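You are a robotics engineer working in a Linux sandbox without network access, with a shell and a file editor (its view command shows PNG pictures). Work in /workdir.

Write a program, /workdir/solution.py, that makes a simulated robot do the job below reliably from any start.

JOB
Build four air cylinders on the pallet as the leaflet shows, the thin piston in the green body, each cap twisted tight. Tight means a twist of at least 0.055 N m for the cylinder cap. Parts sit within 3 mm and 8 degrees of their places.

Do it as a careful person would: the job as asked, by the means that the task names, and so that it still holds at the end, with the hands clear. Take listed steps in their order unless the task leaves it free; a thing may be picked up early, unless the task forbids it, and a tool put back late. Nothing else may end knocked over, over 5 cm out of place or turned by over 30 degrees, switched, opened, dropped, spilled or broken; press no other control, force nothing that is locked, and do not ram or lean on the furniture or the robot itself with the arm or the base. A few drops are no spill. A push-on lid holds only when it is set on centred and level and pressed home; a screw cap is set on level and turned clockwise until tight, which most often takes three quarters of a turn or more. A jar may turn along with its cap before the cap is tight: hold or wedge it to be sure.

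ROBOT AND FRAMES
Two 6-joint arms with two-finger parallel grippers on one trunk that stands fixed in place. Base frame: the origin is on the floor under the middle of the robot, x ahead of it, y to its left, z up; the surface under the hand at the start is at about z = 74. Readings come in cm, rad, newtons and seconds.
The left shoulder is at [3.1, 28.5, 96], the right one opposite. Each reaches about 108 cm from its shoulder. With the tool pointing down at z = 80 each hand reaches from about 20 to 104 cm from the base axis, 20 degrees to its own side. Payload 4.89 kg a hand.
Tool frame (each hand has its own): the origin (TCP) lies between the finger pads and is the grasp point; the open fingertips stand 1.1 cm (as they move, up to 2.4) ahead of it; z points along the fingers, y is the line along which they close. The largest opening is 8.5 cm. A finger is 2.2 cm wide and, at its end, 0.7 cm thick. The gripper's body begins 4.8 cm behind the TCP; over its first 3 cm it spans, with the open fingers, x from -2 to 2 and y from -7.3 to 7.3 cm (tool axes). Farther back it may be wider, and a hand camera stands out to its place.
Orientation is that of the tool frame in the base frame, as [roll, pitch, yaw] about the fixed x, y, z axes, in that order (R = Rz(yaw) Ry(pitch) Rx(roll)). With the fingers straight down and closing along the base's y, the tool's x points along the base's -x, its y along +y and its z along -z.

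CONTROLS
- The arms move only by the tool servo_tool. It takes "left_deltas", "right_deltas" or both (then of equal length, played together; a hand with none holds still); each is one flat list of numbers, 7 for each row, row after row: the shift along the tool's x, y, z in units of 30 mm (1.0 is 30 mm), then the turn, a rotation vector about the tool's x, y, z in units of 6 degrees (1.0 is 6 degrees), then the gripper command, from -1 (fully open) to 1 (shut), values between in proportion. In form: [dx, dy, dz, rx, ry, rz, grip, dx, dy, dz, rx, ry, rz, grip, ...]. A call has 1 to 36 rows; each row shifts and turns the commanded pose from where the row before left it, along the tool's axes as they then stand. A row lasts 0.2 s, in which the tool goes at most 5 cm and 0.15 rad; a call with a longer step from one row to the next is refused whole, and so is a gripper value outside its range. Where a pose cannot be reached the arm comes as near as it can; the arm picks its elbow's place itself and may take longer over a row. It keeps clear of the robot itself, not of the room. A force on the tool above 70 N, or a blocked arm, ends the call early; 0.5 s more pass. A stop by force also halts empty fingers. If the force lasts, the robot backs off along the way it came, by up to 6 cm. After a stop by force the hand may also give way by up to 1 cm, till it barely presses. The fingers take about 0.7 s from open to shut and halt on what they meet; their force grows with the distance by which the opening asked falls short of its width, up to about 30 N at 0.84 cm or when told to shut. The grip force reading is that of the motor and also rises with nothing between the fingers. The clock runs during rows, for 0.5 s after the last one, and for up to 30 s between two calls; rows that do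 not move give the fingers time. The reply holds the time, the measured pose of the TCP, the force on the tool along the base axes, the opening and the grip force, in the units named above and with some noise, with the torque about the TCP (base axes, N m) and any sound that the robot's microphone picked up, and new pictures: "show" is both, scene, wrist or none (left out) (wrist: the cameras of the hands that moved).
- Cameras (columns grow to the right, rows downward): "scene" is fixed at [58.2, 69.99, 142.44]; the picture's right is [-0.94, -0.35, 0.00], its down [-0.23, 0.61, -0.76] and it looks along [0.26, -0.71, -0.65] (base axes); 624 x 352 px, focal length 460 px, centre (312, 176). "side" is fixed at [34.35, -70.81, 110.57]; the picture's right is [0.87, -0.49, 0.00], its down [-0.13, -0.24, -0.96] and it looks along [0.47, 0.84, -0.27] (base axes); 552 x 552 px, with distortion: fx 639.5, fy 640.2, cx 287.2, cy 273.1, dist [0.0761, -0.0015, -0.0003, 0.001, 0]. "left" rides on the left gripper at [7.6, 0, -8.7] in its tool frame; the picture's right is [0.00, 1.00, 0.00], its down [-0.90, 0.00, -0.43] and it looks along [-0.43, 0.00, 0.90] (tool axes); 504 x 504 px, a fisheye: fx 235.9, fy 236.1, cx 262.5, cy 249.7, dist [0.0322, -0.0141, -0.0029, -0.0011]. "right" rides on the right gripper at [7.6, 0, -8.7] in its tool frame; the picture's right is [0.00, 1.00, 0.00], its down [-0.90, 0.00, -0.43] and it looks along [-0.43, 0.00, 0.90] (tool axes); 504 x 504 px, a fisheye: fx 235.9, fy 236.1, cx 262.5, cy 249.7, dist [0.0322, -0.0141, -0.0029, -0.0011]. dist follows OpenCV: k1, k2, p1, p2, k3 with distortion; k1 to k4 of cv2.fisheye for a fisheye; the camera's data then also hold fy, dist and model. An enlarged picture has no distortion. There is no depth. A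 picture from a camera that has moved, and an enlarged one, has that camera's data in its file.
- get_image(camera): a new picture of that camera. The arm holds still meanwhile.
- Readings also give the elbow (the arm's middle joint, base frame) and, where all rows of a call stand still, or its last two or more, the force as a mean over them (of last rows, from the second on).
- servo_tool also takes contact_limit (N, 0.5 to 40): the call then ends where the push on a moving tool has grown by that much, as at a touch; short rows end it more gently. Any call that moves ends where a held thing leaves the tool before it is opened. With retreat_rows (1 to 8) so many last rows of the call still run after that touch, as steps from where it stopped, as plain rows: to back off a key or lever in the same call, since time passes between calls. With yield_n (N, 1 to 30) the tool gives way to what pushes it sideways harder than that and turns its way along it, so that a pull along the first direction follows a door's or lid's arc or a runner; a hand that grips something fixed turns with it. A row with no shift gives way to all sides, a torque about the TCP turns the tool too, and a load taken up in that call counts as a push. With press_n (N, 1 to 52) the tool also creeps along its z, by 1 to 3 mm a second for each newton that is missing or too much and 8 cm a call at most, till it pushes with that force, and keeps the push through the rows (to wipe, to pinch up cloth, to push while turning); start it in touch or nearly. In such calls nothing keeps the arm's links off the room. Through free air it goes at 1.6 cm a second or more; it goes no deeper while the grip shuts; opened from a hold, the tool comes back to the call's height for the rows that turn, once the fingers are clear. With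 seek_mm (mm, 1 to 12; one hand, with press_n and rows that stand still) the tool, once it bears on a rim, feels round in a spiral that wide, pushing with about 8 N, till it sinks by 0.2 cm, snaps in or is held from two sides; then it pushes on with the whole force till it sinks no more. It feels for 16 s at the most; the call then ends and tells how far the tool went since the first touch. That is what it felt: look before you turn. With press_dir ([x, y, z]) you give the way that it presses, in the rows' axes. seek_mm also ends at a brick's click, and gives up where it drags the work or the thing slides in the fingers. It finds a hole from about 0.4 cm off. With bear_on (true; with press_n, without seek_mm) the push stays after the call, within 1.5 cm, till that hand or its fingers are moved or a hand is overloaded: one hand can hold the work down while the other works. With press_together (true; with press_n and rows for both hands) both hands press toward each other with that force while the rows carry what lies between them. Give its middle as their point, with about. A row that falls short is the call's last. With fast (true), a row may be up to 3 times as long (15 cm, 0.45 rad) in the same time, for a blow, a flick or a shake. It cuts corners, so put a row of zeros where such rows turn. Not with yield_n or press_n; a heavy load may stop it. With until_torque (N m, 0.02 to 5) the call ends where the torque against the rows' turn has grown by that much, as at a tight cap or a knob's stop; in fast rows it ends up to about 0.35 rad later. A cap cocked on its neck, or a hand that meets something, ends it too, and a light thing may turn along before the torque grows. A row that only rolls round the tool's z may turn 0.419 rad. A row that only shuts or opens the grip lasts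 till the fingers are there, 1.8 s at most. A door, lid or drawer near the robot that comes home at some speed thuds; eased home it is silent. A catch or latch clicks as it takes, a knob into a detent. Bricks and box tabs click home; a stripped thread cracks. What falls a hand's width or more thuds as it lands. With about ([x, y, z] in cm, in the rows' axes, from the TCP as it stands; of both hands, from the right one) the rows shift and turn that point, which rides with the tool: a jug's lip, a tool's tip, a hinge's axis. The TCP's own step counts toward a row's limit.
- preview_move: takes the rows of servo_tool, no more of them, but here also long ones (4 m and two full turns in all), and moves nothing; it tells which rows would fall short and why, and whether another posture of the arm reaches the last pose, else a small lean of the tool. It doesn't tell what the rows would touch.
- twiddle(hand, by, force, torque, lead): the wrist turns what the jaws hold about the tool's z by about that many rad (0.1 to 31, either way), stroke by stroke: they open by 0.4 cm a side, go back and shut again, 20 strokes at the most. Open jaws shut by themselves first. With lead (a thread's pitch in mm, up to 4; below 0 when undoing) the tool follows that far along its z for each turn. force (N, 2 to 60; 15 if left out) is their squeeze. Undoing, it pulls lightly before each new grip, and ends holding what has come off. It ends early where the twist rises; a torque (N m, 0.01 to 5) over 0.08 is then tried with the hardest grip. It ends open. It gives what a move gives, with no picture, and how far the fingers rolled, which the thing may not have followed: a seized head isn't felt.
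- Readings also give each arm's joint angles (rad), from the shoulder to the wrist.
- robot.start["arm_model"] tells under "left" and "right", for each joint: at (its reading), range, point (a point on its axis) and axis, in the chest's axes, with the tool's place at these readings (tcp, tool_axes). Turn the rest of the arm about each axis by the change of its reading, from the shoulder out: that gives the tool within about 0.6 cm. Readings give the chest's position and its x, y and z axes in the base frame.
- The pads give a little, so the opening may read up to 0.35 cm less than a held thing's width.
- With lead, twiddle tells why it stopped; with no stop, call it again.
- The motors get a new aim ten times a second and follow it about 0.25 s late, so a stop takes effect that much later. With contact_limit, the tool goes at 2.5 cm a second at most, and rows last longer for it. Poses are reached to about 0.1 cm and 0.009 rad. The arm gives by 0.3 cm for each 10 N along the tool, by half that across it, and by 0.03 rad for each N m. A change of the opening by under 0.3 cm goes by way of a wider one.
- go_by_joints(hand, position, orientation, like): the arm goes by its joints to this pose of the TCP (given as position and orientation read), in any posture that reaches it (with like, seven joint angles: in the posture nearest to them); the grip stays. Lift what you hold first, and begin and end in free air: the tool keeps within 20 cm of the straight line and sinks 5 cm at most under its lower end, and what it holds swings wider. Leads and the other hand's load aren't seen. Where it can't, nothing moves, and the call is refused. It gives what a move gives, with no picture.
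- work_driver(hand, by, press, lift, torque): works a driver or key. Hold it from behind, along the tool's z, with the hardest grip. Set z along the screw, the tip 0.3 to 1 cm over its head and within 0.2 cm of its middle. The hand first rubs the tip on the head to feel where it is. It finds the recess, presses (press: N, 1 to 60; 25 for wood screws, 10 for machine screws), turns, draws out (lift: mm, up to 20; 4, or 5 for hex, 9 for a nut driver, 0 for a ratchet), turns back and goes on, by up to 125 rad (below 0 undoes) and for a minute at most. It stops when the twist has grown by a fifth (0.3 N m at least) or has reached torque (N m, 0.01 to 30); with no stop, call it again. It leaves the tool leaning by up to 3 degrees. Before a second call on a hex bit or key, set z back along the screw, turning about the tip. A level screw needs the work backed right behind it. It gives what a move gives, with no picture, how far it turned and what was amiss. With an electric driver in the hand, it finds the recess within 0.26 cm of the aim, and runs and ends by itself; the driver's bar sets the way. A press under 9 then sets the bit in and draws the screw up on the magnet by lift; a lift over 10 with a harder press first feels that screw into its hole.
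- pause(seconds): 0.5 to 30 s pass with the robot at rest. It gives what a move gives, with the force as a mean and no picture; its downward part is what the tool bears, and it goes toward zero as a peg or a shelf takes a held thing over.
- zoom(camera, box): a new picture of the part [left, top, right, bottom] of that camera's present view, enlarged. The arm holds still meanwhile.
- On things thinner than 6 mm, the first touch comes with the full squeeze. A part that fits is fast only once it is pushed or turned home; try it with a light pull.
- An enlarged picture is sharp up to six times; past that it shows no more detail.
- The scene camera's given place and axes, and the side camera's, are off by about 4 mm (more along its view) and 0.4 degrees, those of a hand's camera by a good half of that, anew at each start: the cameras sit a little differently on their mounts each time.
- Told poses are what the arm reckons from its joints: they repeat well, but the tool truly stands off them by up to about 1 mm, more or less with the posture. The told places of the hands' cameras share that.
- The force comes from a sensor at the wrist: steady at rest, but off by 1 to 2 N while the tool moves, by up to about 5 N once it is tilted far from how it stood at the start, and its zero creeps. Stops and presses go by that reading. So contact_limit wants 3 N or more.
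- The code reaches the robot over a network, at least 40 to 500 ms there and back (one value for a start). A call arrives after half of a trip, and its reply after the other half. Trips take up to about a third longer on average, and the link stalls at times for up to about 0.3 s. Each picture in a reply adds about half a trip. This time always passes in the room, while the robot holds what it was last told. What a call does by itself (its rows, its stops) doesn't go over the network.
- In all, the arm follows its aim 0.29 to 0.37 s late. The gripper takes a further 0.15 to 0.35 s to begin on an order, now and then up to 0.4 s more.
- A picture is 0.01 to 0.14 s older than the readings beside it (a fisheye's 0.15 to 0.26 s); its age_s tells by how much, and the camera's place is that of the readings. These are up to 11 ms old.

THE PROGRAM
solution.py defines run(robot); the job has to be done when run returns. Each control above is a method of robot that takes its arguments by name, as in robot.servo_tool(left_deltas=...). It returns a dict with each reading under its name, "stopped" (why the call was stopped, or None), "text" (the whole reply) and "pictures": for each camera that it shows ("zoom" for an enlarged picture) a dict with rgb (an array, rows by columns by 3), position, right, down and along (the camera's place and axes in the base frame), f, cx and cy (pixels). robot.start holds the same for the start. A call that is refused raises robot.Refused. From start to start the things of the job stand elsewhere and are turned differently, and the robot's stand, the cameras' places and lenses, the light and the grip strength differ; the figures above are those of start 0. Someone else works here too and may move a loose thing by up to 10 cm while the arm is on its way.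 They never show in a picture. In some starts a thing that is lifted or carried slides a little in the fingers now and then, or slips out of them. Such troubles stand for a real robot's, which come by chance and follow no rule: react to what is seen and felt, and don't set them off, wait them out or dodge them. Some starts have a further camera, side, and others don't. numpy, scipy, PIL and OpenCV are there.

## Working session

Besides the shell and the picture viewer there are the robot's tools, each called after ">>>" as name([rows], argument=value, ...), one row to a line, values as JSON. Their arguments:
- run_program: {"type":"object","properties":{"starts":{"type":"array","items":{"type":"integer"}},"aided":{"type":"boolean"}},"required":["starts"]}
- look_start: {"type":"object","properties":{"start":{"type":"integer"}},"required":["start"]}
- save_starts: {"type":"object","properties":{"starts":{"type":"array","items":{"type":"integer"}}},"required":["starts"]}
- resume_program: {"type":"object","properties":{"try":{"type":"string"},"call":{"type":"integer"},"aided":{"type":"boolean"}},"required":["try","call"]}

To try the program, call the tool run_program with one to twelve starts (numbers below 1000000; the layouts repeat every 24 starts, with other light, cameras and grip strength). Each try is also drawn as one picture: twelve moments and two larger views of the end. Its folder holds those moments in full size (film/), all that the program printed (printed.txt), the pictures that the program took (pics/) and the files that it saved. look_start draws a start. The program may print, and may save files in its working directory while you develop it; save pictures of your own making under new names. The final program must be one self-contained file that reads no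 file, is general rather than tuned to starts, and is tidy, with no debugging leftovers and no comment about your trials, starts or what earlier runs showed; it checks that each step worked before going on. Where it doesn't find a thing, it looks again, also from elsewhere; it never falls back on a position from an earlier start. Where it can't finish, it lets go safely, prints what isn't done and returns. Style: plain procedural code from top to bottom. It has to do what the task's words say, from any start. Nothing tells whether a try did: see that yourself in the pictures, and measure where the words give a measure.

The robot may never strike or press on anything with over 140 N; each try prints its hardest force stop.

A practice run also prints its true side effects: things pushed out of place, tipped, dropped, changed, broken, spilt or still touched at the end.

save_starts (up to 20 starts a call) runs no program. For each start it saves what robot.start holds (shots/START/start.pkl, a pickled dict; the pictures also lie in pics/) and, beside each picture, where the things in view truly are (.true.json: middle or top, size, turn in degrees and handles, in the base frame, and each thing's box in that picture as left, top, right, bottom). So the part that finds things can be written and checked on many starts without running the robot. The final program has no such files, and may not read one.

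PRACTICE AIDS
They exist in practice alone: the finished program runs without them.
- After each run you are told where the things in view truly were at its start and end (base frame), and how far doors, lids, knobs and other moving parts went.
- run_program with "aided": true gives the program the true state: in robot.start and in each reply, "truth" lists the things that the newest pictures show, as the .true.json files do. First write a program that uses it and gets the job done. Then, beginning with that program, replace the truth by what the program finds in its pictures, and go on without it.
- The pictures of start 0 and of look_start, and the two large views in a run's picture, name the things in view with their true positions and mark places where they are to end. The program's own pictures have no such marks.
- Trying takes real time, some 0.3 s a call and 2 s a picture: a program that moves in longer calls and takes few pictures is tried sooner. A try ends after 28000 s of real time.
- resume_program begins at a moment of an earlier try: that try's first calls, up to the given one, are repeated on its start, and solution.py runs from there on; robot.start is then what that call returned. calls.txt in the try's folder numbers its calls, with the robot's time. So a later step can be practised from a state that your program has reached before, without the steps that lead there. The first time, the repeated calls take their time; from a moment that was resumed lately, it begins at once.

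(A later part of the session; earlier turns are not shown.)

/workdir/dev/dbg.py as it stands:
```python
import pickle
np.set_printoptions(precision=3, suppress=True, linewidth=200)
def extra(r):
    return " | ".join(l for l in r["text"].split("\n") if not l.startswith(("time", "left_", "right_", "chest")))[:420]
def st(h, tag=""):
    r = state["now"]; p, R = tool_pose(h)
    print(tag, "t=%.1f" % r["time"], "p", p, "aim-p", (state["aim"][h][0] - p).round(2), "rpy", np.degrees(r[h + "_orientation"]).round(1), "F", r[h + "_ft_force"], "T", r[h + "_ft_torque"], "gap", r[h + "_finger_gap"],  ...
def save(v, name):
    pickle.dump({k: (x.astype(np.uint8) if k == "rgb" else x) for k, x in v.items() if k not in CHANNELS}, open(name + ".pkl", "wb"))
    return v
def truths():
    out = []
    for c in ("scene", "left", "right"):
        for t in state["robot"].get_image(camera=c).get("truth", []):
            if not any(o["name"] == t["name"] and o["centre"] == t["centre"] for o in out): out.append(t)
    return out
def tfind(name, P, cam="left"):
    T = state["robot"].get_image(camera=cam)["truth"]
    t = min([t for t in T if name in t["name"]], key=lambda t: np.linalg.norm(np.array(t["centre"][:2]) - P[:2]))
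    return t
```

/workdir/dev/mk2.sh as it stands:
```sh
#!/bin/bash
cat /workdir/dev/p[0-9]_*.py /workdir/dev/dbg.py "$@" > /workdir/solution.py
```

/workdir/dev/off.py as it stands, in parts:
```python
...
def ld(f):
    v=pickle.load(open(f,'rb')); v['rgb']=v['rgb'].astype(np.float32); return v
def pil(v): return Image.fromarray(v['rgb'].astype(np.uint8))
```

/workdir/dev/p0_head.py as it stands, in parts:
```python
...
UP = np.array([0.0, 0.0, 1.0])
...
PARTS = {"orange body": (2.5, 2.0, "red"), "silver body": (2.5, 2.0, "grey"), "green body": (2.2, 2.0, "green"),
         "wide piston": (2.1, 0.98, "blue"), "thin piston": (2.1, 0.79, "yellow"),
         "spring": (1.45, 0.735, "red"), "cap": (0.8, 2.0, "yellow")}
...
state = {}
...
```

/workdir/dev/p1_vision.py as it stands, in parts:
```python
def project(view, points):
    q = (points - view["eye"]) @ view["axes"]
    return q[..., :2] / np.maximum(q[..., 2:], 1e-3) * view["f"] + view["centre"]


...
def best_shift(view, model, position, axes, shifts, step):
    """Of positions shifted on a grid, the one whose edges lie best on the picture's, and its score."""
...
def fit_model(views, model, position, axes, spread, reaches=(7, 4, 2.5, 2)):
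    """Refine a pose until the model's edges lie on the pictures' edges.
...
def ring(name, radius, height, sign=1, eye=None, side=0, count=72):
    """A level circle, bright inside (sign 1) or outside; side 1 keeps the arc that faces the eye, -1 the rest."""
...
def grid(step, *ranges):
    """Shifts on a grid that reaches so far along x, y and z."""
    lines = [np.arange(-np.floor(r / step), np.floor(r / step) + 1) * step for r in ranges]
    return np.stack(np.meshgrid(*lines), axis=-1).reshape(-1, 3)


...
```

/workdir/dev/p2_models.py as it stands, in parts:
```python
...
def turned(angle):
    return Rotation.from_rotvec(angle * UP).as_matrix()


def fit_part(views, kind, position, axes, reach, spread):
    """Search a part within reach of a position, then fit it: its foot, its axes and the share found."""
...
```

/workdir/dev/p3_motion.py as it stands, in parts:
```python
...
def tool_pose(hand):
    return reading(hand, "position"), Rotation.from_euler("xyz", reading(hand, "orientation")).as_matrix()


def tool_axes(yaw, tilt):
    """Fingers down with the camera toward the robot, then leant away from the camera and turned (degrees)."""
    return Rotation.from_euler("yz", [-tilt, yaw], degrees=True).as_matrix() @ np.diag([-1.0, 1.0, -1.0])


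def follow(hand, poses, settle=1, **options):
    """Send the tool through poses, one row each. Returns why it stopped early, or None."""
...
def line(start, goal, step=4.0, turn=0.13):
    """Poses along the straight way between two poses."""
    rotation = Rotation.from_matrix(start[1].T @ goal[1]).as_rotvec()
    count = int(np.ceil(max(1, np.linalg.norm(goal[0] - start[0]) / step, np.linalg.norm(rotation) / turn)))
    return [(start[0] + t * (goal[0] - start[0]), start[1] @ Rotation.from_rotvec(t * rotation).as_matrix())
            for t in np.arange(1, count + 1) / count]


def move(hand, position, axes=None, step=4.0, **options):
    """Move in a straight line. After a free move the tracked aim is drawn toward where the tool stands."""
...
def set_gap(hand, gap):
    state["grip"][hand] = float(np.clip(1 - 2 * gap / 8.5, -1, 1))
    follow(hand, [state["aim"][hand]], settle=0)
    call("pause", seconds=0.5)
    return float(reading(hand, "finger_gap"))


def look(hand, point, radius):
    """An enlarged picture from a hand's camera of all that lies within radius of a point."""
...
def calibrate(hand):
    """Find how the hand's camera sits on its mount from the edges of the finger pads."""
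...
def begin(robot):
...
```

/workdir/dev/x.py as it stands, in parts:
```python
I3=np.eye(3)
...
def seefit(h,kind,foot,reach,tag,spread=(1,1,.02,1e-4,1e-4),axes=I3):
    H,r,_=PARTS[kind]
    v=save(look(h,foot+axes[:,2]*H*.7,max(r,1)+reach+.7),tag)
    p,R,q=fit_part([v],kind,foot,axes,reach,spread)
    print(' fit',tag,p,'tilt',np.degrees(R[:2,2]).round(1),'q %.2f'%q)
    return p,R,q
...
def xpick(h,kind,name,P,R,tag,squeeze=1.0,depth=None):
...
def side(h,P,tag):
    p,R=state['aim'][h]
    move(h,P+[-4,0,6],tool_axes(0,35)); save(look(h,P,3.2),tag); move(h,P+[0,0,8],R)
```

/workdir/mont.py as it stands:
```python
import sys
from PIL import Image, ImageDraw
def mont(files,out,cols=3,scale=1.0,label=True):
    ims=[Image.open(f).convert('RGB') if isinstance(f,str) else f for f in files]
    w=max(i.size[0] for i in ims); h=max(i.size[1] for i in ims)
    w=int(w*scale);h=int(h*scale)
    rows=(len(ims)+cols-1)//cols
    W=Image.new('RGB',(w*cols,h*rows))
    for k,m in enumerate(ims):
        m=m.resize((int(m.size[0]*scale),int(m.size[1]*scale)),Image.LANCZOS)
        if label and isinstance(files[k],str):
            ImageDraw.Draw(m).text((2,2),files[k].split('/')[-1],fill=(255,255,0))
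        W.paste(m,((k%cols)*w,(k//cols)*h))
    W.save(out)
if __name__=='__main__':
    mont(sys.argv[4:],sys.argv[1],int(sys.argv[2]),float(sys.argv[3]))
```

>>> run_program(starts=[2], aided=true)

```text
start 2: the program ran to its end; ended at 119 s after 104 calls; force stops 0; side effects: ac cap0 is still touched; picture: runs/010_start2/film.png
truly, at the start (base frame, cm): assembly pallet middle [80.6, 13.6, 76.0], turned 3.0 degrees; wide-bore cylinder body middle [69.5, 33.7, 75.2], turned 104.0 degrees; wide piston middle [83.9, 32.2, 75.0], turned 144.0 degrees; coil spring middle [64.4, 4.6, 74.7], turned -112.0 degrees; narrow-bore cylinder body middle [78.3, 32.1, 75.1], turned -61.0 degrees; thin piston middle [71.0, 22.1, 75.0], turned -83.0 degrees; coil spring middle [70.0, 12.6, 74.7], turned -34.0 degrees; wide-bore cylinder body middle [65.3, 22.0, 75.2], turned -36.0 degrees; wide piston middle [78.3, 41.2, 75.0], turned 141.0 degrees; coil spring middle [69.8, 1.5, 74.7], turned -129.0 degrees; wide-bore cylinder body middle [63.3, 35.5, 75.2], turned -82.0 degrees; wide piston middle [67.4, 8.3, 75.0], turned 108.0 degrees; coil spring middle [62.3, 14.9, 74.7], turned 66.0 degrees; cylinder cap middle [67.9, -4.4, 74.4], turned -3.0 degrees; cylinder cap middle [85.1, -7.2, 74.4], turned 101.0 degrees; cylinder cap middle [75.6, -4.1, 74.4], turned -94.0 degrees
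truly, at the end (base frame, cm): assembly pallet middle [80.6, 13.6, 76.0], turned 3.0 degrees; wide-bore cylinder body middle [69.5, 33.7, 75.2], turned 104.0 degrees; wide piston middle [83.9, 32.2, 75.0], turned 144.0 degrees; coil spring middle [58.5, 2.6, 74.7], turned -114.0 degrees; narrow-bore cylinder body middle [78.3, 32.1, 75.1], turned -61.0 degrees; thin piston middle [71.0, 22.1, 75.0], turned -83.0 degrees; coil spring middle [70.0, 12.6, 74.7], turned -34.0 degrees; wide-bore cylinder body middle [84.2, 8.1, 78.7], turned -53.0 degrees; wide piston middle [78.3, 41.2, 75.0], turned 141.0 degrees; coil spring middle [84.6, 8.5, 80.6], turned -127.0 degrees; wide-bore cylinder body middle [63.3, 35.5, 75.2], turned -82.0 degrees; wide piston middle [84.1, 8.1, 78.8], turned 116.0 degrees; coil spring middle [62.3, 14.9, 74.7], turned 66.0 degrees; cylinder cap middle [84.6, 8.4, 81.5], turned -3.0 degrees; cylinder cap middle [85.1, -7.2, 74.4], turned 101.0 degrees; cylinder cap middle [75.6, -4.1, 74.4], turned -94.0 degrees
 the tool's z of: [3.316, -2.618]
  err [-0.06   0.022  0.062]
closed t=82.6 p [69.74  1.52 77.44] aim-p [ 0.03 -0.01 -0.04] rpy [179.7   0.  180. ] F [0.2, 0.0, 0.3] T [0.0, 0.04, 0.01] gap 1.48 gf 13.7 
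 fit sp_held [69.798  1.49  83.648] tilt [ 0.5 -0.1] q 0.83
  held - expected [-0.042  0.033  0.018]
lifted t=85.2 p [69.78  1.48 87.07] aim-p [ 0.01  0.01 -0.04] rpy [179.7   0.  180. ] F [0.3, -0.2, -0.2] T [0.01, 0.03, -0.01] gap 1.48 gf 13.4 left joints allow a turn about the tool's z of: [3.316, -2.618]
above t=89.5 p [84.57  8.45 84.53] aim-p [ 0.01 -0.    0.03] rpy [179.7   0.  180. ] F [0.0, -0.5, 0.0] T [0.08, 0.01, 0.01] gap 1.48 gf 13.0 left joints allow a turn about the tool's z of: [3.316, -2.793]
  err [-0.024  0.005  0.544]
stopped in row 11 (left hand): the force on the tool changed by as much as was asked; the commanded pose now lies on the row's line, as far along as the tool got
contact t=92.3 p [84.57  8.47 83.3 ] aim-p [0. 0. 0.] rpy [179.7   0.  180. ] F [0.1, -0.5, 0.2] T [0.07, 0.0, 0.01] gap 1.48 gf 13.8 left joints allow a turn about the tool's z of: [3.316, -2.793] | stopped in row 11 (left hand): the force on the tool changed by as much as was asked; the commanded pose now lies on the row's line, as far along as the tool got
  foot [84.588  8.461 79.878]
{'name': 'coil spring', 'centre': [84.6, 8.5, 80.6], 'size': [1.5, 1.5, 1.4], 'yaw': -127.0, 'tilt': 3, 'foot_top_z': [79.8, 81.4]}
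 fit cap_pre [67.916 -4.476 73.997] tilt [0. 0.] q 0.75
at grasp t=109.2 p [67.9  -4.44 76.72] aim-p [ 0.01 -0.02 -0.01] rpy [ 180.    0. -180.] F [0.0, -0.6, 0.4] T [0.1, 0.02, 0.0] gap 5.23 gf 0.2 left joints allow a turn about the tool's z of: [3.491, -2.443]
  err [-0.016  0.036  0.023]
closed t=111.6 p [67.89 -4.44 76.74] aim-p [ 0.02 -0.02 -0.03] rpy [ 180.    0. -180.] F [-0.1, -0.3, 1.0] T [0.07, -0.01, 0.0] gap 4.02 gf 28.9 
 fit cap_held [67.923 -4.451 84.328] tilt [ 0.1 -0. ] q 0.72
  held - expected [0.003 0.035 0.001]
lifted t=114.2 p [67.91 -4.45 87.05] aim-p [ 0.   -0.02 -0.03] rpy [ 180.    -0.1 -180. ] F [0.2, -0.4, -0.6] T [0.06, 0.03, -0.01] gap 4.02 gf 28.8 left joints allow a turn about the tool's z of: [3.491, -2.443]
above t=118.6 p [84.6   8.42 83.89] aim-p [-0.    0.01 -0.  ] rpy [ 180.    0. -180.] F [-0.3, -0.6, 0.0] T [0.1, -0.04, 0.01] gap 4.02 gf 28.7 left joints allow a turn about the tool's z of: [3.316, -2.793]
  err [ 0.006 -0.016  0.604] g [84.594  8.436 83.286] off [-0.019  0.     2.721] B [84.612  8.436 78.064]
```

```bash
cd /workdir && sed -e 's/left joints allow a turn.*\]//; s/the commanded pose now.*//' runs/010_start2/printed.txt | cut -c1-260; cd dev; python3 - <<'E'
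from off import *
D='../runs/010_start2/'
mont([pil(ld(D+n+'.pkl')) for n in 'silver_held pocket seated seated_side wp_held seated2 wp_in wp_side sp_held sp_in sp_side cap_held'.split()],'../m.png',4,.75)
E
```

```text
True (array([ 7.643, -0.145, -8.588]), array([[ 0.001, -0.903, -0.429],
       [ 1.   ,  0.001,  0.001],
       [-0.001, -0.429,  0.903]]))
 fit silver_pre [65.257 21.965 73.996] tilt [ 0. -0.] q 0.82
at grasp t=14.7 p [65.28 21.97 77.32] aim-p [-0.01 -0.    0.02] rpy [180.   0. 180.] F [0.2, -0.4, -0.4] T [0.05, 0.05, 0.01] gap 5.23 gf 0.0 
  err [ 0.023  0.005 -0.026]
closed t=17.1 p [65.28 21.97 77.33] aim-p [-0.01 -0.    0.01] rpy [180.   0. 180.] F [0.3, -0.3, 0.0] T [0.04, 0.04, 0.0] gap 4.02 gf 28.6 
 fit silver_held [65.277 21.947 83.648] tilt [0.1 0.1] q 0.62
  held - expected [ 0.009  0.002 -0.027]
lifted t=19.9 p [65.29 21.95 87.  ] aim-p [-0.02  0.01  0.  ] rpy [180.   0. 180.] F [0.1, -0.3, -0.3] T [0.04, 0.03, -0.01] gap 4.02 gf 28.8 
 pocket [84.883  8.368 77.97 ] 0.09722222222222222
above t=25.2 p [84.95  8.37 81.65] aim-p [-0.03  0.   -0.02] rpy [180.   0. 180.] F [-0.4, 0.1, -0.6] T [-0.01, -0.05, 0.01] gap 4.02 gf 28.7 
  err [ 0.054 -0.003  0.328]
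stopped in row 4 (left hand): the force on the tool changed by as much as was asked; 
contact t=26.5 p [84.93  8.38 81.44] aim-p [0. 0. 0.] rpy [180.   0. 180.] F [0.1, -0.4, 1.2] T [0.06, 0.03, 0.01] gap 4.02 gf 29.0  | stopped in row 4 (left hand): the force on the tool changed by as much as was asked; 
  foot [84.917  8.375 78.088]
rest t=27.6 p [84.93  8.38 81.44] aim-p [0. 0. 0.] rpy [180.   0. 180.] F [0.1, -0.3, 0.6] T [0.04, 0.03, 0.01] gap 4.02 gf 28.8 
None
pressed t=30.1 p [85.01  8.39 80.87] aim-p [0. 0. 0.] rpy [ 180.     0.4 -180. ] F [-1.8, 0.3, 17.2] T [0.09, 0.05, 0.04] gap 4.02 gf 28.8 
  foot [84.997  8.385 77.518]
None
turned t=31.8 p [85.    8.36 80.46] aim-p [0. 0. 0.] rpy [-179.9    0.4  168.8] F [-1.7, -0.4, 17.4] T [0.22, 0.07, 0.11] gap 4.02 gf 28.6 
None
turned t=33.7 p [84.95  8.36 80.47] aim-p [0. 0. 0.] rpy [180.    0.3 157.2] F [-0.8, -0.4, 4.3] T [0.1, -0.07, 0.02] gap 4.02 gf 28.7 
open t=36.6 p [84.95  8.36 80.47] aim-p [0. 0. 0.] rpy [180.    0.3 157.1] F [-0.4, -0.5, 0.3] T [0.09, -0.05, 0.0] gap 5.19 gf 0.1 
 fit seated [84.899  8.379 78.064] tilt [0. 0.] q 0.77
{'name': 'wide-bore cylinder body', 'centre': [84.9, 8.4, 79.3], 'size': [4.0, 4.0, 2.5], 'yaw': -59.0, 'tilt': 0, 'foot_top_z': [78.1, 80.6]}
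 fit wp_pre [67.453  8.352 73.999] tilt [-0.  0.] q 0.96
at grasp t=50.1 p [67.41  8.36 77.96] aim-p [ 0.03 -0.01 -0.02] rpy [-179.9    0.1  179.7] F [-0.3, 0.1, 0.1] T [0.0, -0.03, 0.01] gap 3.2 gf 0.1 
  err [-0.043  0.008  0.034]
closed t=52.7 p [67.41  8.36 77.96] aim-p [ 0.03 -0.01 -0.02] rpy [-179.9    0.1  179.7] F [-0.2, -0.6, 0.3] T [0.09, -0.02, -0.01] gap 0.7 gf 34.1 
 fit wp_held [67.544  8.39  83.067] tilt [-0.1  0.1] q 0.97
  held - expected [ 0.002 -0.001 -0.002]
lifted t=55.3 p [67.5   8.4  87.03] aim-p [-0.03 -0.03 -0.02] rpy [-179.9    0.1  179.7] F [0.1, -0.5, -0.5] T [0.06, 0.01, 0.0] gap 0.7 gf 33.6 
 fit seated2 [84.612  8.436 78.064] tilt [-0. -0.] q 0.21
above t=60.3 p [84.55  8.44 84.87] aim-p [ 0.01 -0.   -0.03] rpy [-179.9    0.1  179.7] F [0.2, -0.6, 0.0] T [0.09, 0.04, 0.02] gap 0.7 gf 34.2 
  err [-0.022  0.001  0.343]
stopped in row 5 (left hand): the force on the tool changed by as much as was asked; 
contact t=61.9 p [84.54  8.42 84.51] aim-p [0. 0. 0.] rpy [-179.9    0.1  179.7] F [-0.1, 0.2, 0.6] T [-0.02, -0.03, 0.0] gap 0.7 gf 33.8  | stopped in row 5 (left hand): the force on the tool changed by as much as was asked; 
  foot [84.58   8.417 80.547]
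{'name': 'wide piston', 'centre': [84.1, 8.1, 78.8], 'size': [2.0, 2.0, 2.1], 'yaw': 116.0, 'tilt': 0, 'foot_top_z': [77.7, 79.8]}
moved [69.8  1.5]
 fit sp_pre [69.79   1.498 74.   ] tilt [ 0. -0.] q 0.72
at grasp t=80.0 p [69.73  1.52 77.44] aim-p [ 0.04 -0.01 -0.04] rpy [179.7   0.  180. ] F [0.0, 0.2, 0.4] T [-0.03, 0.0, 0.0] gap 2.65 gf 0.0 
  err [-0.06   0.022  0.062]
closed t=82.6 p [69.74  1.52 77.44] aim-p [ 0.03 -0.01 -0.04] rpy [179.7   0.  180. ] F [0.2, 0.0, 0.3] T [0.0, 0.04, 0.01] gap 1.48 gf 13.7 
 fit sp_held [69.798  1.49  83.648] tilt [ 0.5 -0.1] q 0.83
  held - expected [-0.042  0.033  0.018]
lifted t=85.2 p [69.78  1.48 87.07] aim-p [ 0.01  0.01 -0.04] rpy [179.7   0.  180. ] F [0.3, -0.2, -0.2] T [0.01, 0.03, -0.01] gap 1.48 gf 13.4 
above t=89.5 p [84.57  8.45 84.53] aim-p [ 0.01 -0.    0.03] rpy [179.7   0.  180. ] F [0.0, -0.5, 0.0] T [0.08, 0.01, 0.01] gap 1.48 gf 13.0 
  err [-0.024  0.005  0.544]
stopped in row 11 (left hand): the force on the tool changed by as much as was asked; 
contact t=92.3 p [84.57  8.47 83.3 ] aim-p [0. 0. 0.] rpy [179.7   0.  180. ] F [0.1, -0.5, 0.2] T [0.07, 0.0, 0.01] gap 1.48 gf 13.8  | stopped in row 11 (left hand): the force on the tool changed by as much as was asked; 
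  foot [84.588  8.461 79.878]
{'name': 'coil spring', 'centre': [84.6, 8.5, 80.6], 'size': [1.5, 1.5, 1.4], 'yaw': -127.0, 'tilt': 3, 'foot_top_z': [79.8, 81.4]}
 fit cap_pre [67.916 -4.476 73.997] tilt [0. 0.] q 0.75
at grasp t=109.2 p [67.9  -4.44 76.72] aim-p [ 0.01 -0.02 -0.01] rpy [ 180.    0. -180.] F [0.0, -0.6, 0.4] T [0.1, 0.02, 0.0] gap 5.23 gf 0.2 
  err [-0.016  0.036  0.023]
closed t=111.6 p [67.89 -4.44 76.74] aim-p [ 0.02 -0.02 -0.03] rpy [ 180.    0. -180.] F [-0.1, -0.3, 1.0] T [0.07, -0.01, 0.0] gap 4.02 gf 28.9 
 fit cap_held [67.923 -4.451 84.328] tilt [ 0.1 -0. ] q 0.72
  held - expected [0.003 0.035 0.001]
lifted t=114.2 p [67.91 -4.45 87.05] aim-p [ 0.   -0.02 -0.03] rpy [ 180.    -0.1 -180. ] F [0.2, -0.4, -0.6] T [0.06, 0.03, -0.01] gap 4.02 gf 28.8 
above t=118.6 p [84.6   8.42 83.89] aim-p [-0.    0.01 -0.  ] rpy [ 180.    0. -180.] F [-0.3, -0.6, 0.0] T [0.1, -0.04, 0.01] gap 4.02 gf 28.7 
  err [ 0.006 -0.016  0.604] g [84.594  8.436 83.286] off [-0.019  0.     2.721] B [84.612  8.436 78.064]
```

View /workdir/m.png

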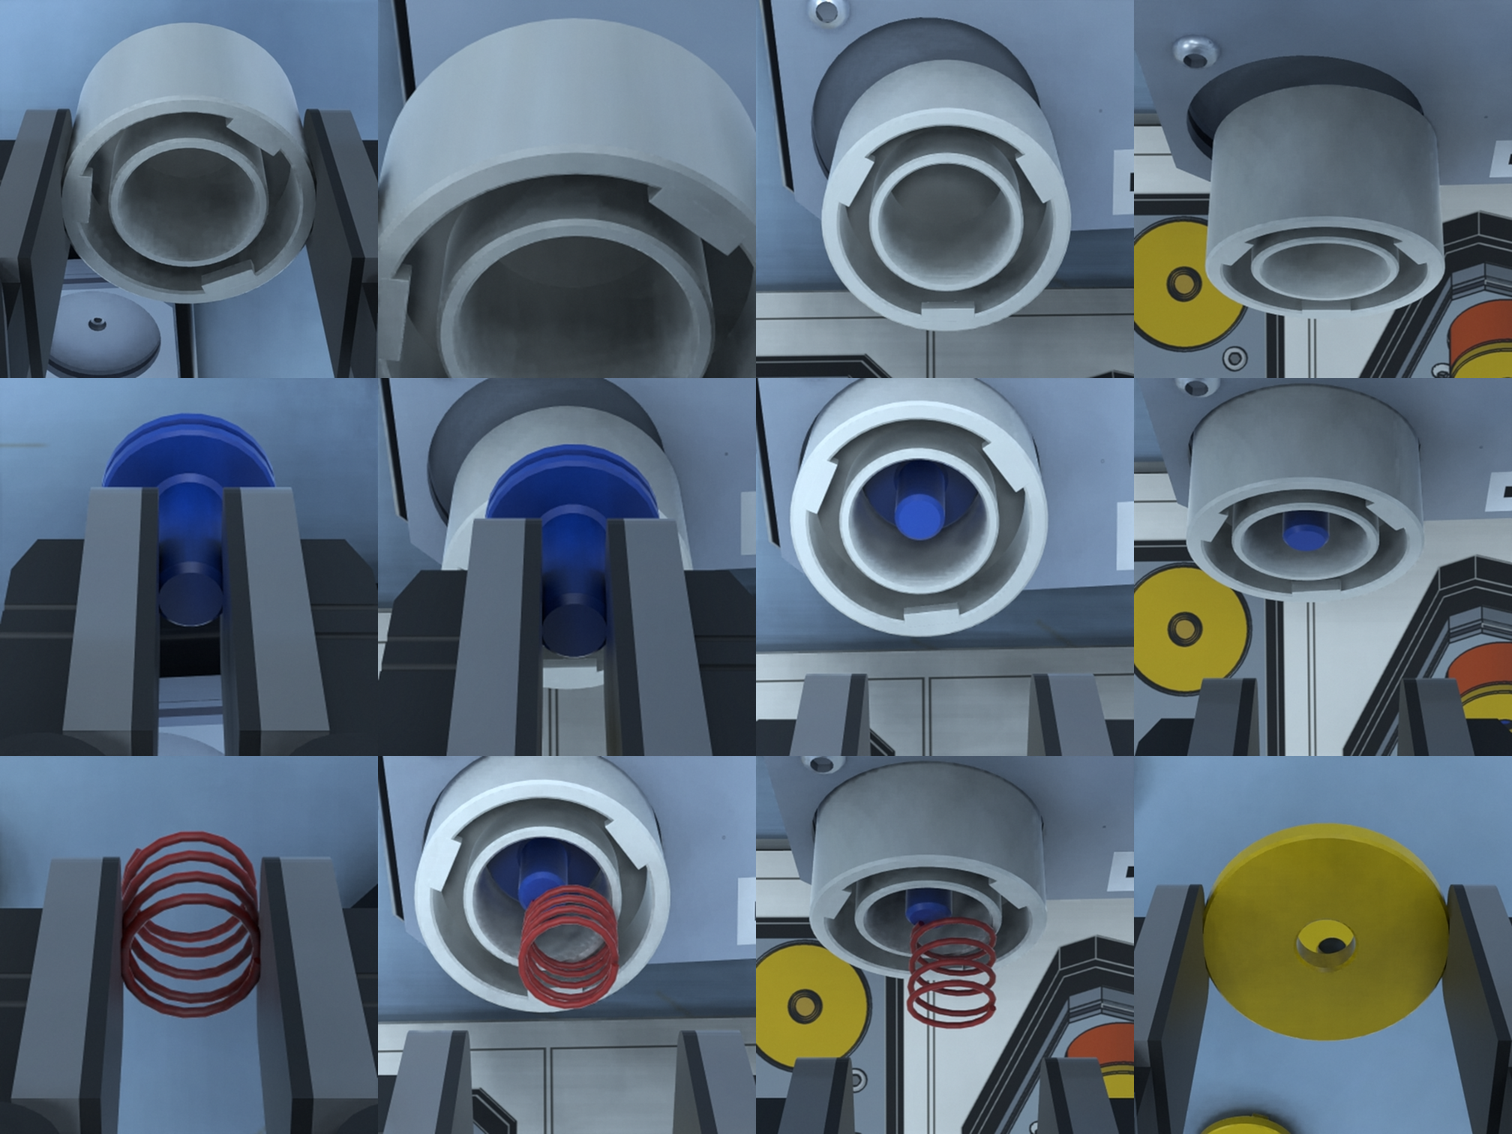

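```bash
cd /workdir/dev
cat >> x.py <<'E'
def cover(view,kind,foot,axes):
    H,r,_=PARTS[kind]
    pts=np.vstack([ring('',r+.06,z,count=24)[1] for z in (-.03,(.45 if 'piston' in kind else H))])
    m=view['hidden'].copy(); cv2.fillConvexPoly(m,cv2.convexHull(np.rint(project(view,foot+pts@axes.T)).astype(np.int32)),255)
    return {**view,'hidden':m}
def fit_target(v,tk,P,reach,sz=.02):
    if tk=='pocket':
        p,sc=best_shift(v,pocket_model,P,I3,grid(.04,reach,reach,0),.04); p,_,q=fit_model([v],pocket_model,p,I3,[1,1,sz,1e-5,1e-5,1e-5])
    else: p,_,q=fit_part([v],tk,P,I3,reach,(1,1,sz,1e-4,1e-4))
    return p,q
def xalign(h,kind,off,R,tk,P,tag,low=.8):
    top=0 if tk=='pocket' else PARTS[tk][0]
    move(h,P+UP*(top+9.5)-R@off,R)
    p1,R1=tool_pose(h); v=cover(save(look(h,P+UP*top,3.0),tag+'_high'),kind,p1+R1@off,I3)
    P,q=fit_target(v,tk,P,.8); print(' high',P,'%.2f'%q,'free z',fit_target(v,tk,P,.1,1))
    move(h,P+UP*(top+low+1.5)-R@off); move(h,P+UP*(top+low)-R@off,step=.8)
    p1,R1=tool_pose(h); exp=p1+R1@off; v=save(look(h,P+UP*(top+low),3.2),tag+'_low')
    f,A,q=fit_part([v],kind,exp,I3,.2,(.1,.1,.05,.03,.03)); print(' held-exp',f-exp,np.degrees(A[:2,2]),'%.2f'%q)
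    v=cover(v,kind,f,A); P2,q=fit_target(v,tk,P,.2); print(' low',P2,'%.2f'%q,'low-high',P2-P,'foot-target',f-P2)
    return P2,state['aim'][h][0]+(P2+UP*top-f),R1.T@(f-p1)
def down(h,g,off,by,lim=3):
    print(move(h,g-UP*by,step=.15,contact_limit=lim)); st(h,'contact'); p,R=tool_pose(h); print('  foot',p+R@off)
E
cat > e7.py <<'E'
def run(robot):
    begin(robot); h='left'; R=tool_axes(0,0)
    move(h,[60,25,100],R); print(calibrate(h),state['mount'][h])
    off,A=xpick(h,'silver body','wide-bore',(65.3,22),R,'silver')
    P,g,off=xalign(h,'silver body',off,R,'pocket',np.array([84.2,8.0,78.0]),'pocket')
    move(h,g+UP*.3,step=.6); down(h,g,off,1.2,4)
    for k in range(2):
        print(follow(h,line(state['aim'][h],(state['aim'][h][0],turned(-.2)@state['aim'][h][1]),turn=.05),press_n=[10,3][k])); st(h,'turned')
    set_gap(h,5.2); st(h,'open'); move(h,g+UP*5,R,step=1.5)
    B,_,_=seefit(h,'silver body',P-UP*.5,.5,'seated',(1,1,1,1e-4,1e-4))
    print(tfind('wide-bore',P))
    off,A=xpick(h,'wide piston','wide piston',(67.4,8.3),R,'wp')
    B,g,off=xalign(h,'wide piston',off,R,'silver body',B,'wp')
    move(h,g+UP*.3,step=.6); down(h,g,off,2)
    move(h,tool_pose(h)[0]+UP*.1); set_gap(h,1.8); move(h,g+UP*3,step=1.5)
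    save(look(h,B+UP*2.5,2.8),'wp_in'); print(tfind('wide piston',P))
    off,A=xpick(h,'spring','spring',(69.8,1.5),R,'sp',squeeze=.4)
    B,g,off=xalign(h,'spring',off,R,'silver body',B,'sp')
    move(h,g+UP*.3,step=.6); down(h,g,off,1.5)
    move(h,tool_pose(h)[0]+UP*.1); set_gap(h,2.4); move(h,g+UP*3,step=1.5)
    save(look(h,B+UP*2.5,2.8),'sp_in'); print(tfind('spring',P))
    off,A=xpick(h,'cap','cap',(67.9,-4.4),R,'cap')
    B,g,off=xalign(h,'cap',off,R,'silver body',B,'cap',1.3)
    move(h,g+UP*.3,step=.6); st(h,'above'); print('B',B,'g',g,'off',off)
    down(h,g,off,1.0)
    save(look(h,B+UP*2.5,3.2),'cap_on')
    for k in range(14):
        print(follow(h,line(state['aim'][h],(state['aim'][h][0],turned(-.17)@state['aim'][h][1]),turn=.06),press_n=5,until_torque=.15)); st(h,'turned'); 
        T=robot.get_image(camera=h)['truth']; print([(t['name'][:8],t['centre'],t['yaw']) for t in T if np.linalg.norm(np.array(t['centre'][:2])-B[:2])<1])
    set_gap(h,5.2); st(h,'open'); move(h,g+UP*5,R,step=1.5); side(h,B+UP*2,'cap_side')
E
./mk2.sh x.py e7.py
cat > ../pr.sh <<'E'
#!/bin/bash
f=$(ls -d /workdir/runs/${1:-*}* | tail -1); echo $f
sed -e 's/left joints allow a turn[^]]*\]//; s/right joints allow a turn[^]]*\]//; s/the commanded pose now.*//; s/the force on the tool changed by as much as was asked/touch/g' $f/printed.txt | cut -c1-${2:-240}
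E
chmod +x ../pr.sh
```

```text
(no output)
```

>>> run_program(starts=[2], aided=true)

```text
start 2: the program ran to its end; ended at 147 s after 139 calls; force stops 0; side effects: none; picture: runs/011_start2/film.png
truly, at the start (base frame, cm): assembly pallet middle [80.6, 13.6, 76.0], turned 3.0 degrees; wide-bore cylinder body middle [69.5, 33.7, 75.2], turned 104.0 degrees; wide piston middle [83.9, 32.2, 75.0], turned 144.0 degrees; coil spring middle [64.4, 4.6, 74.7], turned -112.0 degrees; narrow-bore cylinder body middle [78.3, 32.1, 75.1], turned -61.0 degrees; thin piston middle [71.0, 22.1, 75.0], turned -83.0 degrees; coil spring middle [70.0, 12.6, 74.7], turned -34.0 degrees; wide-bore cylinder body middle [65.3, 22.0, 75.2], turned -36.0 degrees; wide piston middle [78.3, 41.2, 75.0], turned 141.0 degrees; coil spring middle [69.8, 1.5, 74.7], turned -129.0 degrees; wide-bore cylinder body middle [63.3, 35.5, 75.2], turned -82.0 degrees; wide piston middle [67.4, 8.3, 75.0], turned 108.0 degrees; coil spring middle [62.3, 14.9, 74.7], turned 66.0 degrees; cylinder cap middle [67.9, -4.4, 74.4], turned -3.0 degrees; cylinder cap middle [85.1, -7.2, 74.4], turned 101.0 degrees; cylinder cap middle [75.6, -4.1, 74.4], turned -94.0 degrees
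truly, at the end (base frame, cm): assembly pallet middle [80.6, 13.6, 76.0], turned 3.0 degrees; wide-bore cylinder body middle [69.5, 33.7, 75.2], turned 104.0 degrees; wide piston middle [83.9, 32.2, 75.0], turned 144.0 degrees; coil spring middle [64.4, 4.6, 74.7], turned -112.0 degrees; narrow-bore cylinder body middle [78.3, 32.1, 75.1], turned -61.0 degrees; thin piston middle [71.0, 22.1, 75.0], turned -83.0 degrees; coil spring middle [70.0, 12.6, 74.7], turned -34.0 degrees; wide-bore cylinder body middle [84.2, 8.0, 78.7], turned -151.0 degrees; wide piston middle [78.3, 41.2, 75.0], turned 141.0 degrees; coil spring middle [84.1, 7.9, 78.9], turned 145.0 degrees; wide-bore cylinder body middle [63.3, 35.5, 75.2], turned -82.0 degrees; wide piston middle [84.2, 7.9, 78.8], turned 16.0 degrees; coil spring middle [62.3, 14.9, 74.7], turned 66.0 degrees; cylinder cap middle [84.2, 8.0, 80.0], turned -139.0 degrees; cylinder cap middle [85.1, -7.2, 74.4], turned 101.0 degrees; cylinder cap middle [75.6, -4.1, 74.4], turned -94.0 degrees
[('wide-bor', [84.3, 8.0, 78.7], -96.0), ('coil spr', [84.3, 7.9, 78.9], -160.0), ('wide pis', [84.3, 8.0, 78.8], 72.0), ('cylinder', [84.3, 8.0, 80.0], -80.0)]
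None
turned t=127.1 p [84.25  8.05 82.27] aim-p [0. 0. 0.] rpy [180.    0.2  92.5] F [-0.7, 0.2, 5.4] T [0.01, 0.03, -0.01] gap 4.02 gf 29.2 left joints allow a turn about the tool's z of: [1.745, -4.189]
[('wide-bor', [84.2, 8.0, 78.7], -105.0), ('coil spr', [84.2, 7.9, 78.9], -169.0), ('wide pis', [84.3, 8.0, 78.8], 63.0), ('cylinder', [84.2, 8.0, 79.9], -90.0)]
None
turned t=128.7 p [84.25  8.06 82.27] aim-p [0. 0. 0.] rpy [179.9   0.2  82.4] F [-0.8, -0.4, 5.5] T [0.12, 0.06, 0.0] gap 4.02 gf 28.9 left joints allow a turn about the tool's z of: [1.571, -4.363]
[('wide-bor', [84.2, 8.0, 78.7], -115.0), ('coil spr', [84.2, 7.9, 78.9], -179.0), ('wide pis', [84.3, 8.0, 78.8], 53.0), ('cylinder', [84.2, 8.0, 80.0], -100.0)]
None
turned t=130.3 p [84.22  8.08 82.26] aim-p [0. 0. 0.] rpy [179.8   0.2  72.8] F [-0.8, -0.5, 5.3] T [0.08, -0.03, 0.0] gap 4.02 gf 29.2 left joints allow a turn about the tool's z of: [1.396, -4.538]
[('wide-bor', [84.2, 8.0, 78.7], -123.0), ('coil spr', [84.2, 7.9, 78.9], 173.0), ('wide pis', [84.2, 8.0, 78.8], 44.0), ('cylinder', [84.2, 8.0, 80.0], -110.0)]
None
turned t=132.0 p [84.29  8.06 82.24] aim-p [0. 0. 0.] rpy [179.9   0.2  63. ] F [-0.3, 0.0, 5.6] T [0.0, 0.0, 0.0] gap 4.02 gf 29.3 left joints allow a turn about the tool's z of: [1.222, -4.712]
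[('wide-bor', [84.3, 8.0, 78.7], -132.0), ('coil spr', [84.2, 7.9, 78.9], 164.0), ('wide pis', [84.3, 8.0, 78.8], 36.0), ('cylinder', [84.3, 8.0, 79.9], -120.0)]
None
turned t=133.6 p [84.29  8.07 82.24] aim-p [0. 0. 0.] rpy [180.    0.2  53.3] F [-0.5, -0.3, 5.8] T [0.05, 0.05, 0.0] gap 4.02 gf 28.9 left joints allow a turn about the tool's z of: [1.047, -4.887]
[('wide-bor', [84.3, 8.1, 78.7], -141.0), ('coil spr', [84.2, 7.9, 78.9], 155.0), ('wide pis', [84.3, 8.0, 78.8], 26.0), ('cylinder', [84.3, 8.1, 79.9], -130.0)]
None
turned t=135.3 p [84.25  8.01 82.24] aim-p [0. 0. 0.] rpy [179.8   0.1  43.4] F [-0.8, -0.4, 5.7] T [0.08, 0.0, 0.0] gap 4.02 gf 29.4 left joints allow a turn about the tool's z of: [0.873, -5.061]
[('wide-bor', [84.2, 8.0, 78.7], -151.0), ('coil spr', [84.1, 7.9, 78.9], 145.0), ('wide pis', [84.2, 7.9, 78.8], 16.0), ('cylinder', [84.2, 8.0, 79.9], -139.0)]
open t=138.3 p [84.25  8.01 82.26] aim-p [ 0.    0.   -0.02] rpy [179.8   0.2  43.4] F [-0.1, -0.6, -0.2] T [0.08, -0.01, 0.0] gap 5.26 gf 0.0
```

```bash
cd /workdir && ./pr.sh 011 | head -78 | grep -v '^None' | grep -v 'at grasp\|^lifted\|^  err'; cd dev; python3 - <<'E'
from off import *
D='../runs/011_start2/'
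mont([pil(ld(D+n+'.pkl')) for n in 'pocket_high pocket_low seated wp_high wp_low wp_in sp_low sp_in cap_high cap_low cap_on cap_side'.split()],'../m.png',4,.75)
E
```

```text
/workdir/runs/011_start2
True (array([ 7.642, -0.145, -8.588]), array([[ 0.001, -0.903, -0.429],
       [ 1.   ,  0.001,  0.001],
       [-0.001, -0.429,  0.903]]))
 fit silver_pre [65.267 21.978 73.995] tilt [ 0. -0.] q 0.83
closed t=17.1 p [65.31 21.97 77.39] aim-p [-0.03  0.   -0.03] rpy [180.   0. 180.] F [0.4, -0.4, -0.2] T [0.06, 0.07, 0.01] gap 4.02 gf 29.1 
 fit silver_held [65.225 21.967 83.536] tilt [ 0.2 -0. ] q 0.63
  held - expected [ 0.018 -0.011 -0.019]
 high [84.311  8.039 77.997] 1.00 free z (array([84.324,  8.039, 77.961]), 1.0)
 held-exp [ 0.012  0.005 -0.001] [-0.009 -0.025] 0.63
 low [84.264  8.064 77.998] 1.00 low-high [-0.047  0.025  0.001] foot-target [ 0.043 -0.022  0.837]
stopped in row 4 (left hand): touch; 
contact t=27.7 p [84.32  8.04 81.47] aim-p [0. 0. 0.] rpy [180.   0. 180.] F [0.2, -0.3, 0.5] T [0.06, 0.04, 0.02] gap 4.02 gf 29.2  | stopped in row 4 (left hand): touch; 
  foot [84.317  8.042 78.055]
turned t=29.6 p [84.32  8.06 81.29] aim-p [0. 0. 0.] rpy [-180.     0.4  168.9] F [-2.7, 0.4, 8.8] T [0.11, -0.01, 0.02] gap 4.02 gf 28.4 
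turned t=31.5 p [84.28  8.06 81.31] aim-p [0. 0. 0.] rpy [-179.9   -0.1  157.2] F [-1.0, -0.3, 2.1] T [0.09, 0.05, 0.02] gap 4.02 gf 28.6 
open t=33.9 p [84.28  8.03 81.22] aim-p [0.   0.03 0.09] rpy [-179.9   -0.1  157.2] F [-0.1, -0.3, 0.1] T [0.05, -0.02, 0.01] gap 5.19 gf 0.1 
 fit seated [84.216  8.04  77.406] tilt [0. 0.] q 0.77
{'name': 'wide-bore cylinder body', 'centre': [84.2, 8.0, 78.7], 'size': [4.0, 4.0, 2.5], 'yaw': -60.0, 'tilt': 0, 'foot_top_z': [77.4, 79.9]}
 fit wp_pre [67.482  8.351 74.   ] tilt [-0. -0.] q 0.98
closed t=46.0 p [67.52  8.38 77.89] aim-p [-0.03 -0.02  0.02] rpy [-179.9    0.   179.9] F [-0.3, -0.3, 0.0] T [0.07, -0.04, 0.01] gap 0.7 gf 34.0 
 fit wp_held [67.409  8.278 83.1  ] tilt [-0.3  0.1] q 1.00
  held - expected [-0.043  0.027 -0.009]
 high [84.214  8.032 77.409] 0.73 free z (array([84.198,  8.031, 77.455]), 0.8506944444444444)
 held-exp [-0.003 -0.002  0.001] [-0.248 -0.039] 0.90
 low [84.186  8.027 77.409] 0.77 low-high [-0.027 -0.005  0.001] foot-target [ 0.02  -0.041  3.372]
stopped in row 15 (left hand): touch; 
contact t=58.6 p [84.26  8.09 82.33] aim-p [0. 0. 0.] rpy [-179.9    0.   179.9] F [0.0, -0.1, 0.6] T [0.02, -0.01, 0.01] gap 0.7 gf 33.3  | stopped in row 15 (left hand): touch; 
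  foot [84.186  8.086 78.442]
{'name': 'wide piston', 'centre': [84.2, 8.1, 78.8], 'size': [2.0, 2.0, 2.1], 'yaw': 108.0, 'tilt': 0, 'foot_top_z': [77.7, 79.8]}
 fit sp_pre [69.81   1.481 74.   ] tilt [0. 0.] q 0.75
closed t=73.9 p [69.82  1.49 77.39] aim-p [-0.01 -0.01 -0.01] rpy [-179.9    0.2  179.9] F [0.0, -0.4, 0.1] T [0.05, 0.01, 0.0] gap 1.48 gf 13.2 
 fit sp_held [69.769  1.507 83.633] tilt [ 0.4 -0. ] q 0.86
  held - expected [-0.041  0.006  0.013]
 high [84.209  8.052 77.41 ] 0.84 free z (array([84.205,  8.052, 77.422]), 0.8472222222222222)
 held-exp [-0.004 -0.006  0.003] [ 0.593 -0.191] 0.79
 low [84.173  8.021 77.41 ] 0.83 low-high [-0.036 -0.031 -0.   ] foot-target [0.059 0.047 3.276]
stopped in row 12 (left hand): touch; 
contact t=86.0 p [84.16  7.99 82.37] aim-p [0. 0. 0.] rpy [ 179.8    0.  -179.7] F [0.1, 0.1, 1.2] T [0.0, 0.02, 0.0] gap 1.48 gf 13.1  | stopped in row 12 (left hand): touch; 
  foot [84.092  7.998 78.996]
{'name': 'coil spring', 'centre': [84.1, 8.0, 78.9], 'size': [1.5, 1.5, 1.4], 'yaw': -124.0, 'tilt': 0, 'foot_top_z': [78.2, 79.6]}
 fit cap_pre [67.901 -4.455 73.999] tilt [0. 0.] q 0.75
closed t=101.5 p [67.89 -4.44 76.75] aim-p [ 0.01 -0.01 -0.03] rpy [-179.8    0.   179.8] F [-0.2, 0.0, -0.1] T [0.01, -0.02, 0.0] gap 4.02 gf 29.2 
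 fit cap_held [67.917 -4.449 84.243] tilt [-0.2  0.2] q 0.74
  held - expected [0.025 0.006 0.014]
 high [84.18   8.    77.411] 0.80 free z (array([84.172,  8.   , 77.434]), 0.8229166666666666)
 held-exp [-0.001 -0.006  0.003] [-0.258 -0.021] 0.73
 low [84.202  8.039 77.411] 0.84 low-high [0.021 0.039 0.   ] foot-target [-0.06  -0.044  3.845]
above t=110.7 p [84.25  8.04 82.89] aim-p [-0.04 -0.    0.01] rpy [179.8   0.1 179.8] F [-0.1, -0.4, 0.8] T [0.06, -0.01, 0.0] gap 4.02 gf 29.3 
B [84.202  8.039 77.411] g [84.187  8.039 82.61 ] off [-0.036 -0.004  2.724]
stopped in row 5 (left hand): touch; 
contact t=112.2 p [84.25  8.05 82.63] aim-p [0. 0. 0.] rpy [179.8   0.  179.8] F [-0.2, -0.1, 0.9] T [0.01, -0.03, 0.0] gap 4.02 gf 29.2  | stopped in row 5 (left hand): touch; 
  foot [84.286  8.055 79.906]
turned t=113.9 p [84.25  7.99 82.37] aim-p [0. 0. 0.] rpy [179.8   0.1 170.4] F [-0.2, -0.4, 1.7] T [0.11, -0.04, 0.01] gap 4.02 gf 28.9 
[('wide-bor', [84.2, 8.0, 78.8], -60.0), ('coil spr', [84.3, 7.9, 79.0], -124.0), ('wide pis', [84.3, 8.0, 78.9], 107.0), ('cylinder', [84.2, 8.0, 80.1], -12.0)]
turned t=115.5 p [84.25  7.99 82.32] aim-p [0. 0. 0.] rpy [179.8   0.  160.3] F [-0.4, -0.6, 4.3] T [0.13, -0.03, 0.0] gap 4.02 gf 29.1 
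[('wide-bor', [84.2, 8.0, 78.7], -61.0), ('coil spr', [84.3, 7.9, 78.9], -125.0), ('wide pis', [84.3, 8.0, 78.8], 106.0), ('cylinder', [84.3, 8.0, 80.0], -22.0)]
turned t=117.2 p [84.24  8.02 82.3 ] aim-p [0. 0. 0.] rpy [179.9  -0.2 150.9] F [-1.4, 0.0, 4.4] T [0.04, -0.05, 0.0] gap 4.02 gf 29.9 
[('wide-bor', [84.2, 8.0, 78.7], -63.0), ('coil spr', [84.4, 7.9, 78.9], -127.0), ('wide pis', [84.3, 8.0, 78.8], 105.0), ('cylinder', [84.3, 8.0, 80.0], -32.0)]
turned t=118.8 p [84.26  8.02 82.29] aim-p [0. 0. 0.] rpy [179.9   0.  141.1] F [-0.7, -0.5, 4.1] T [0.1, -0.04, 0.0] gap 4.02 gf 29.0 
```

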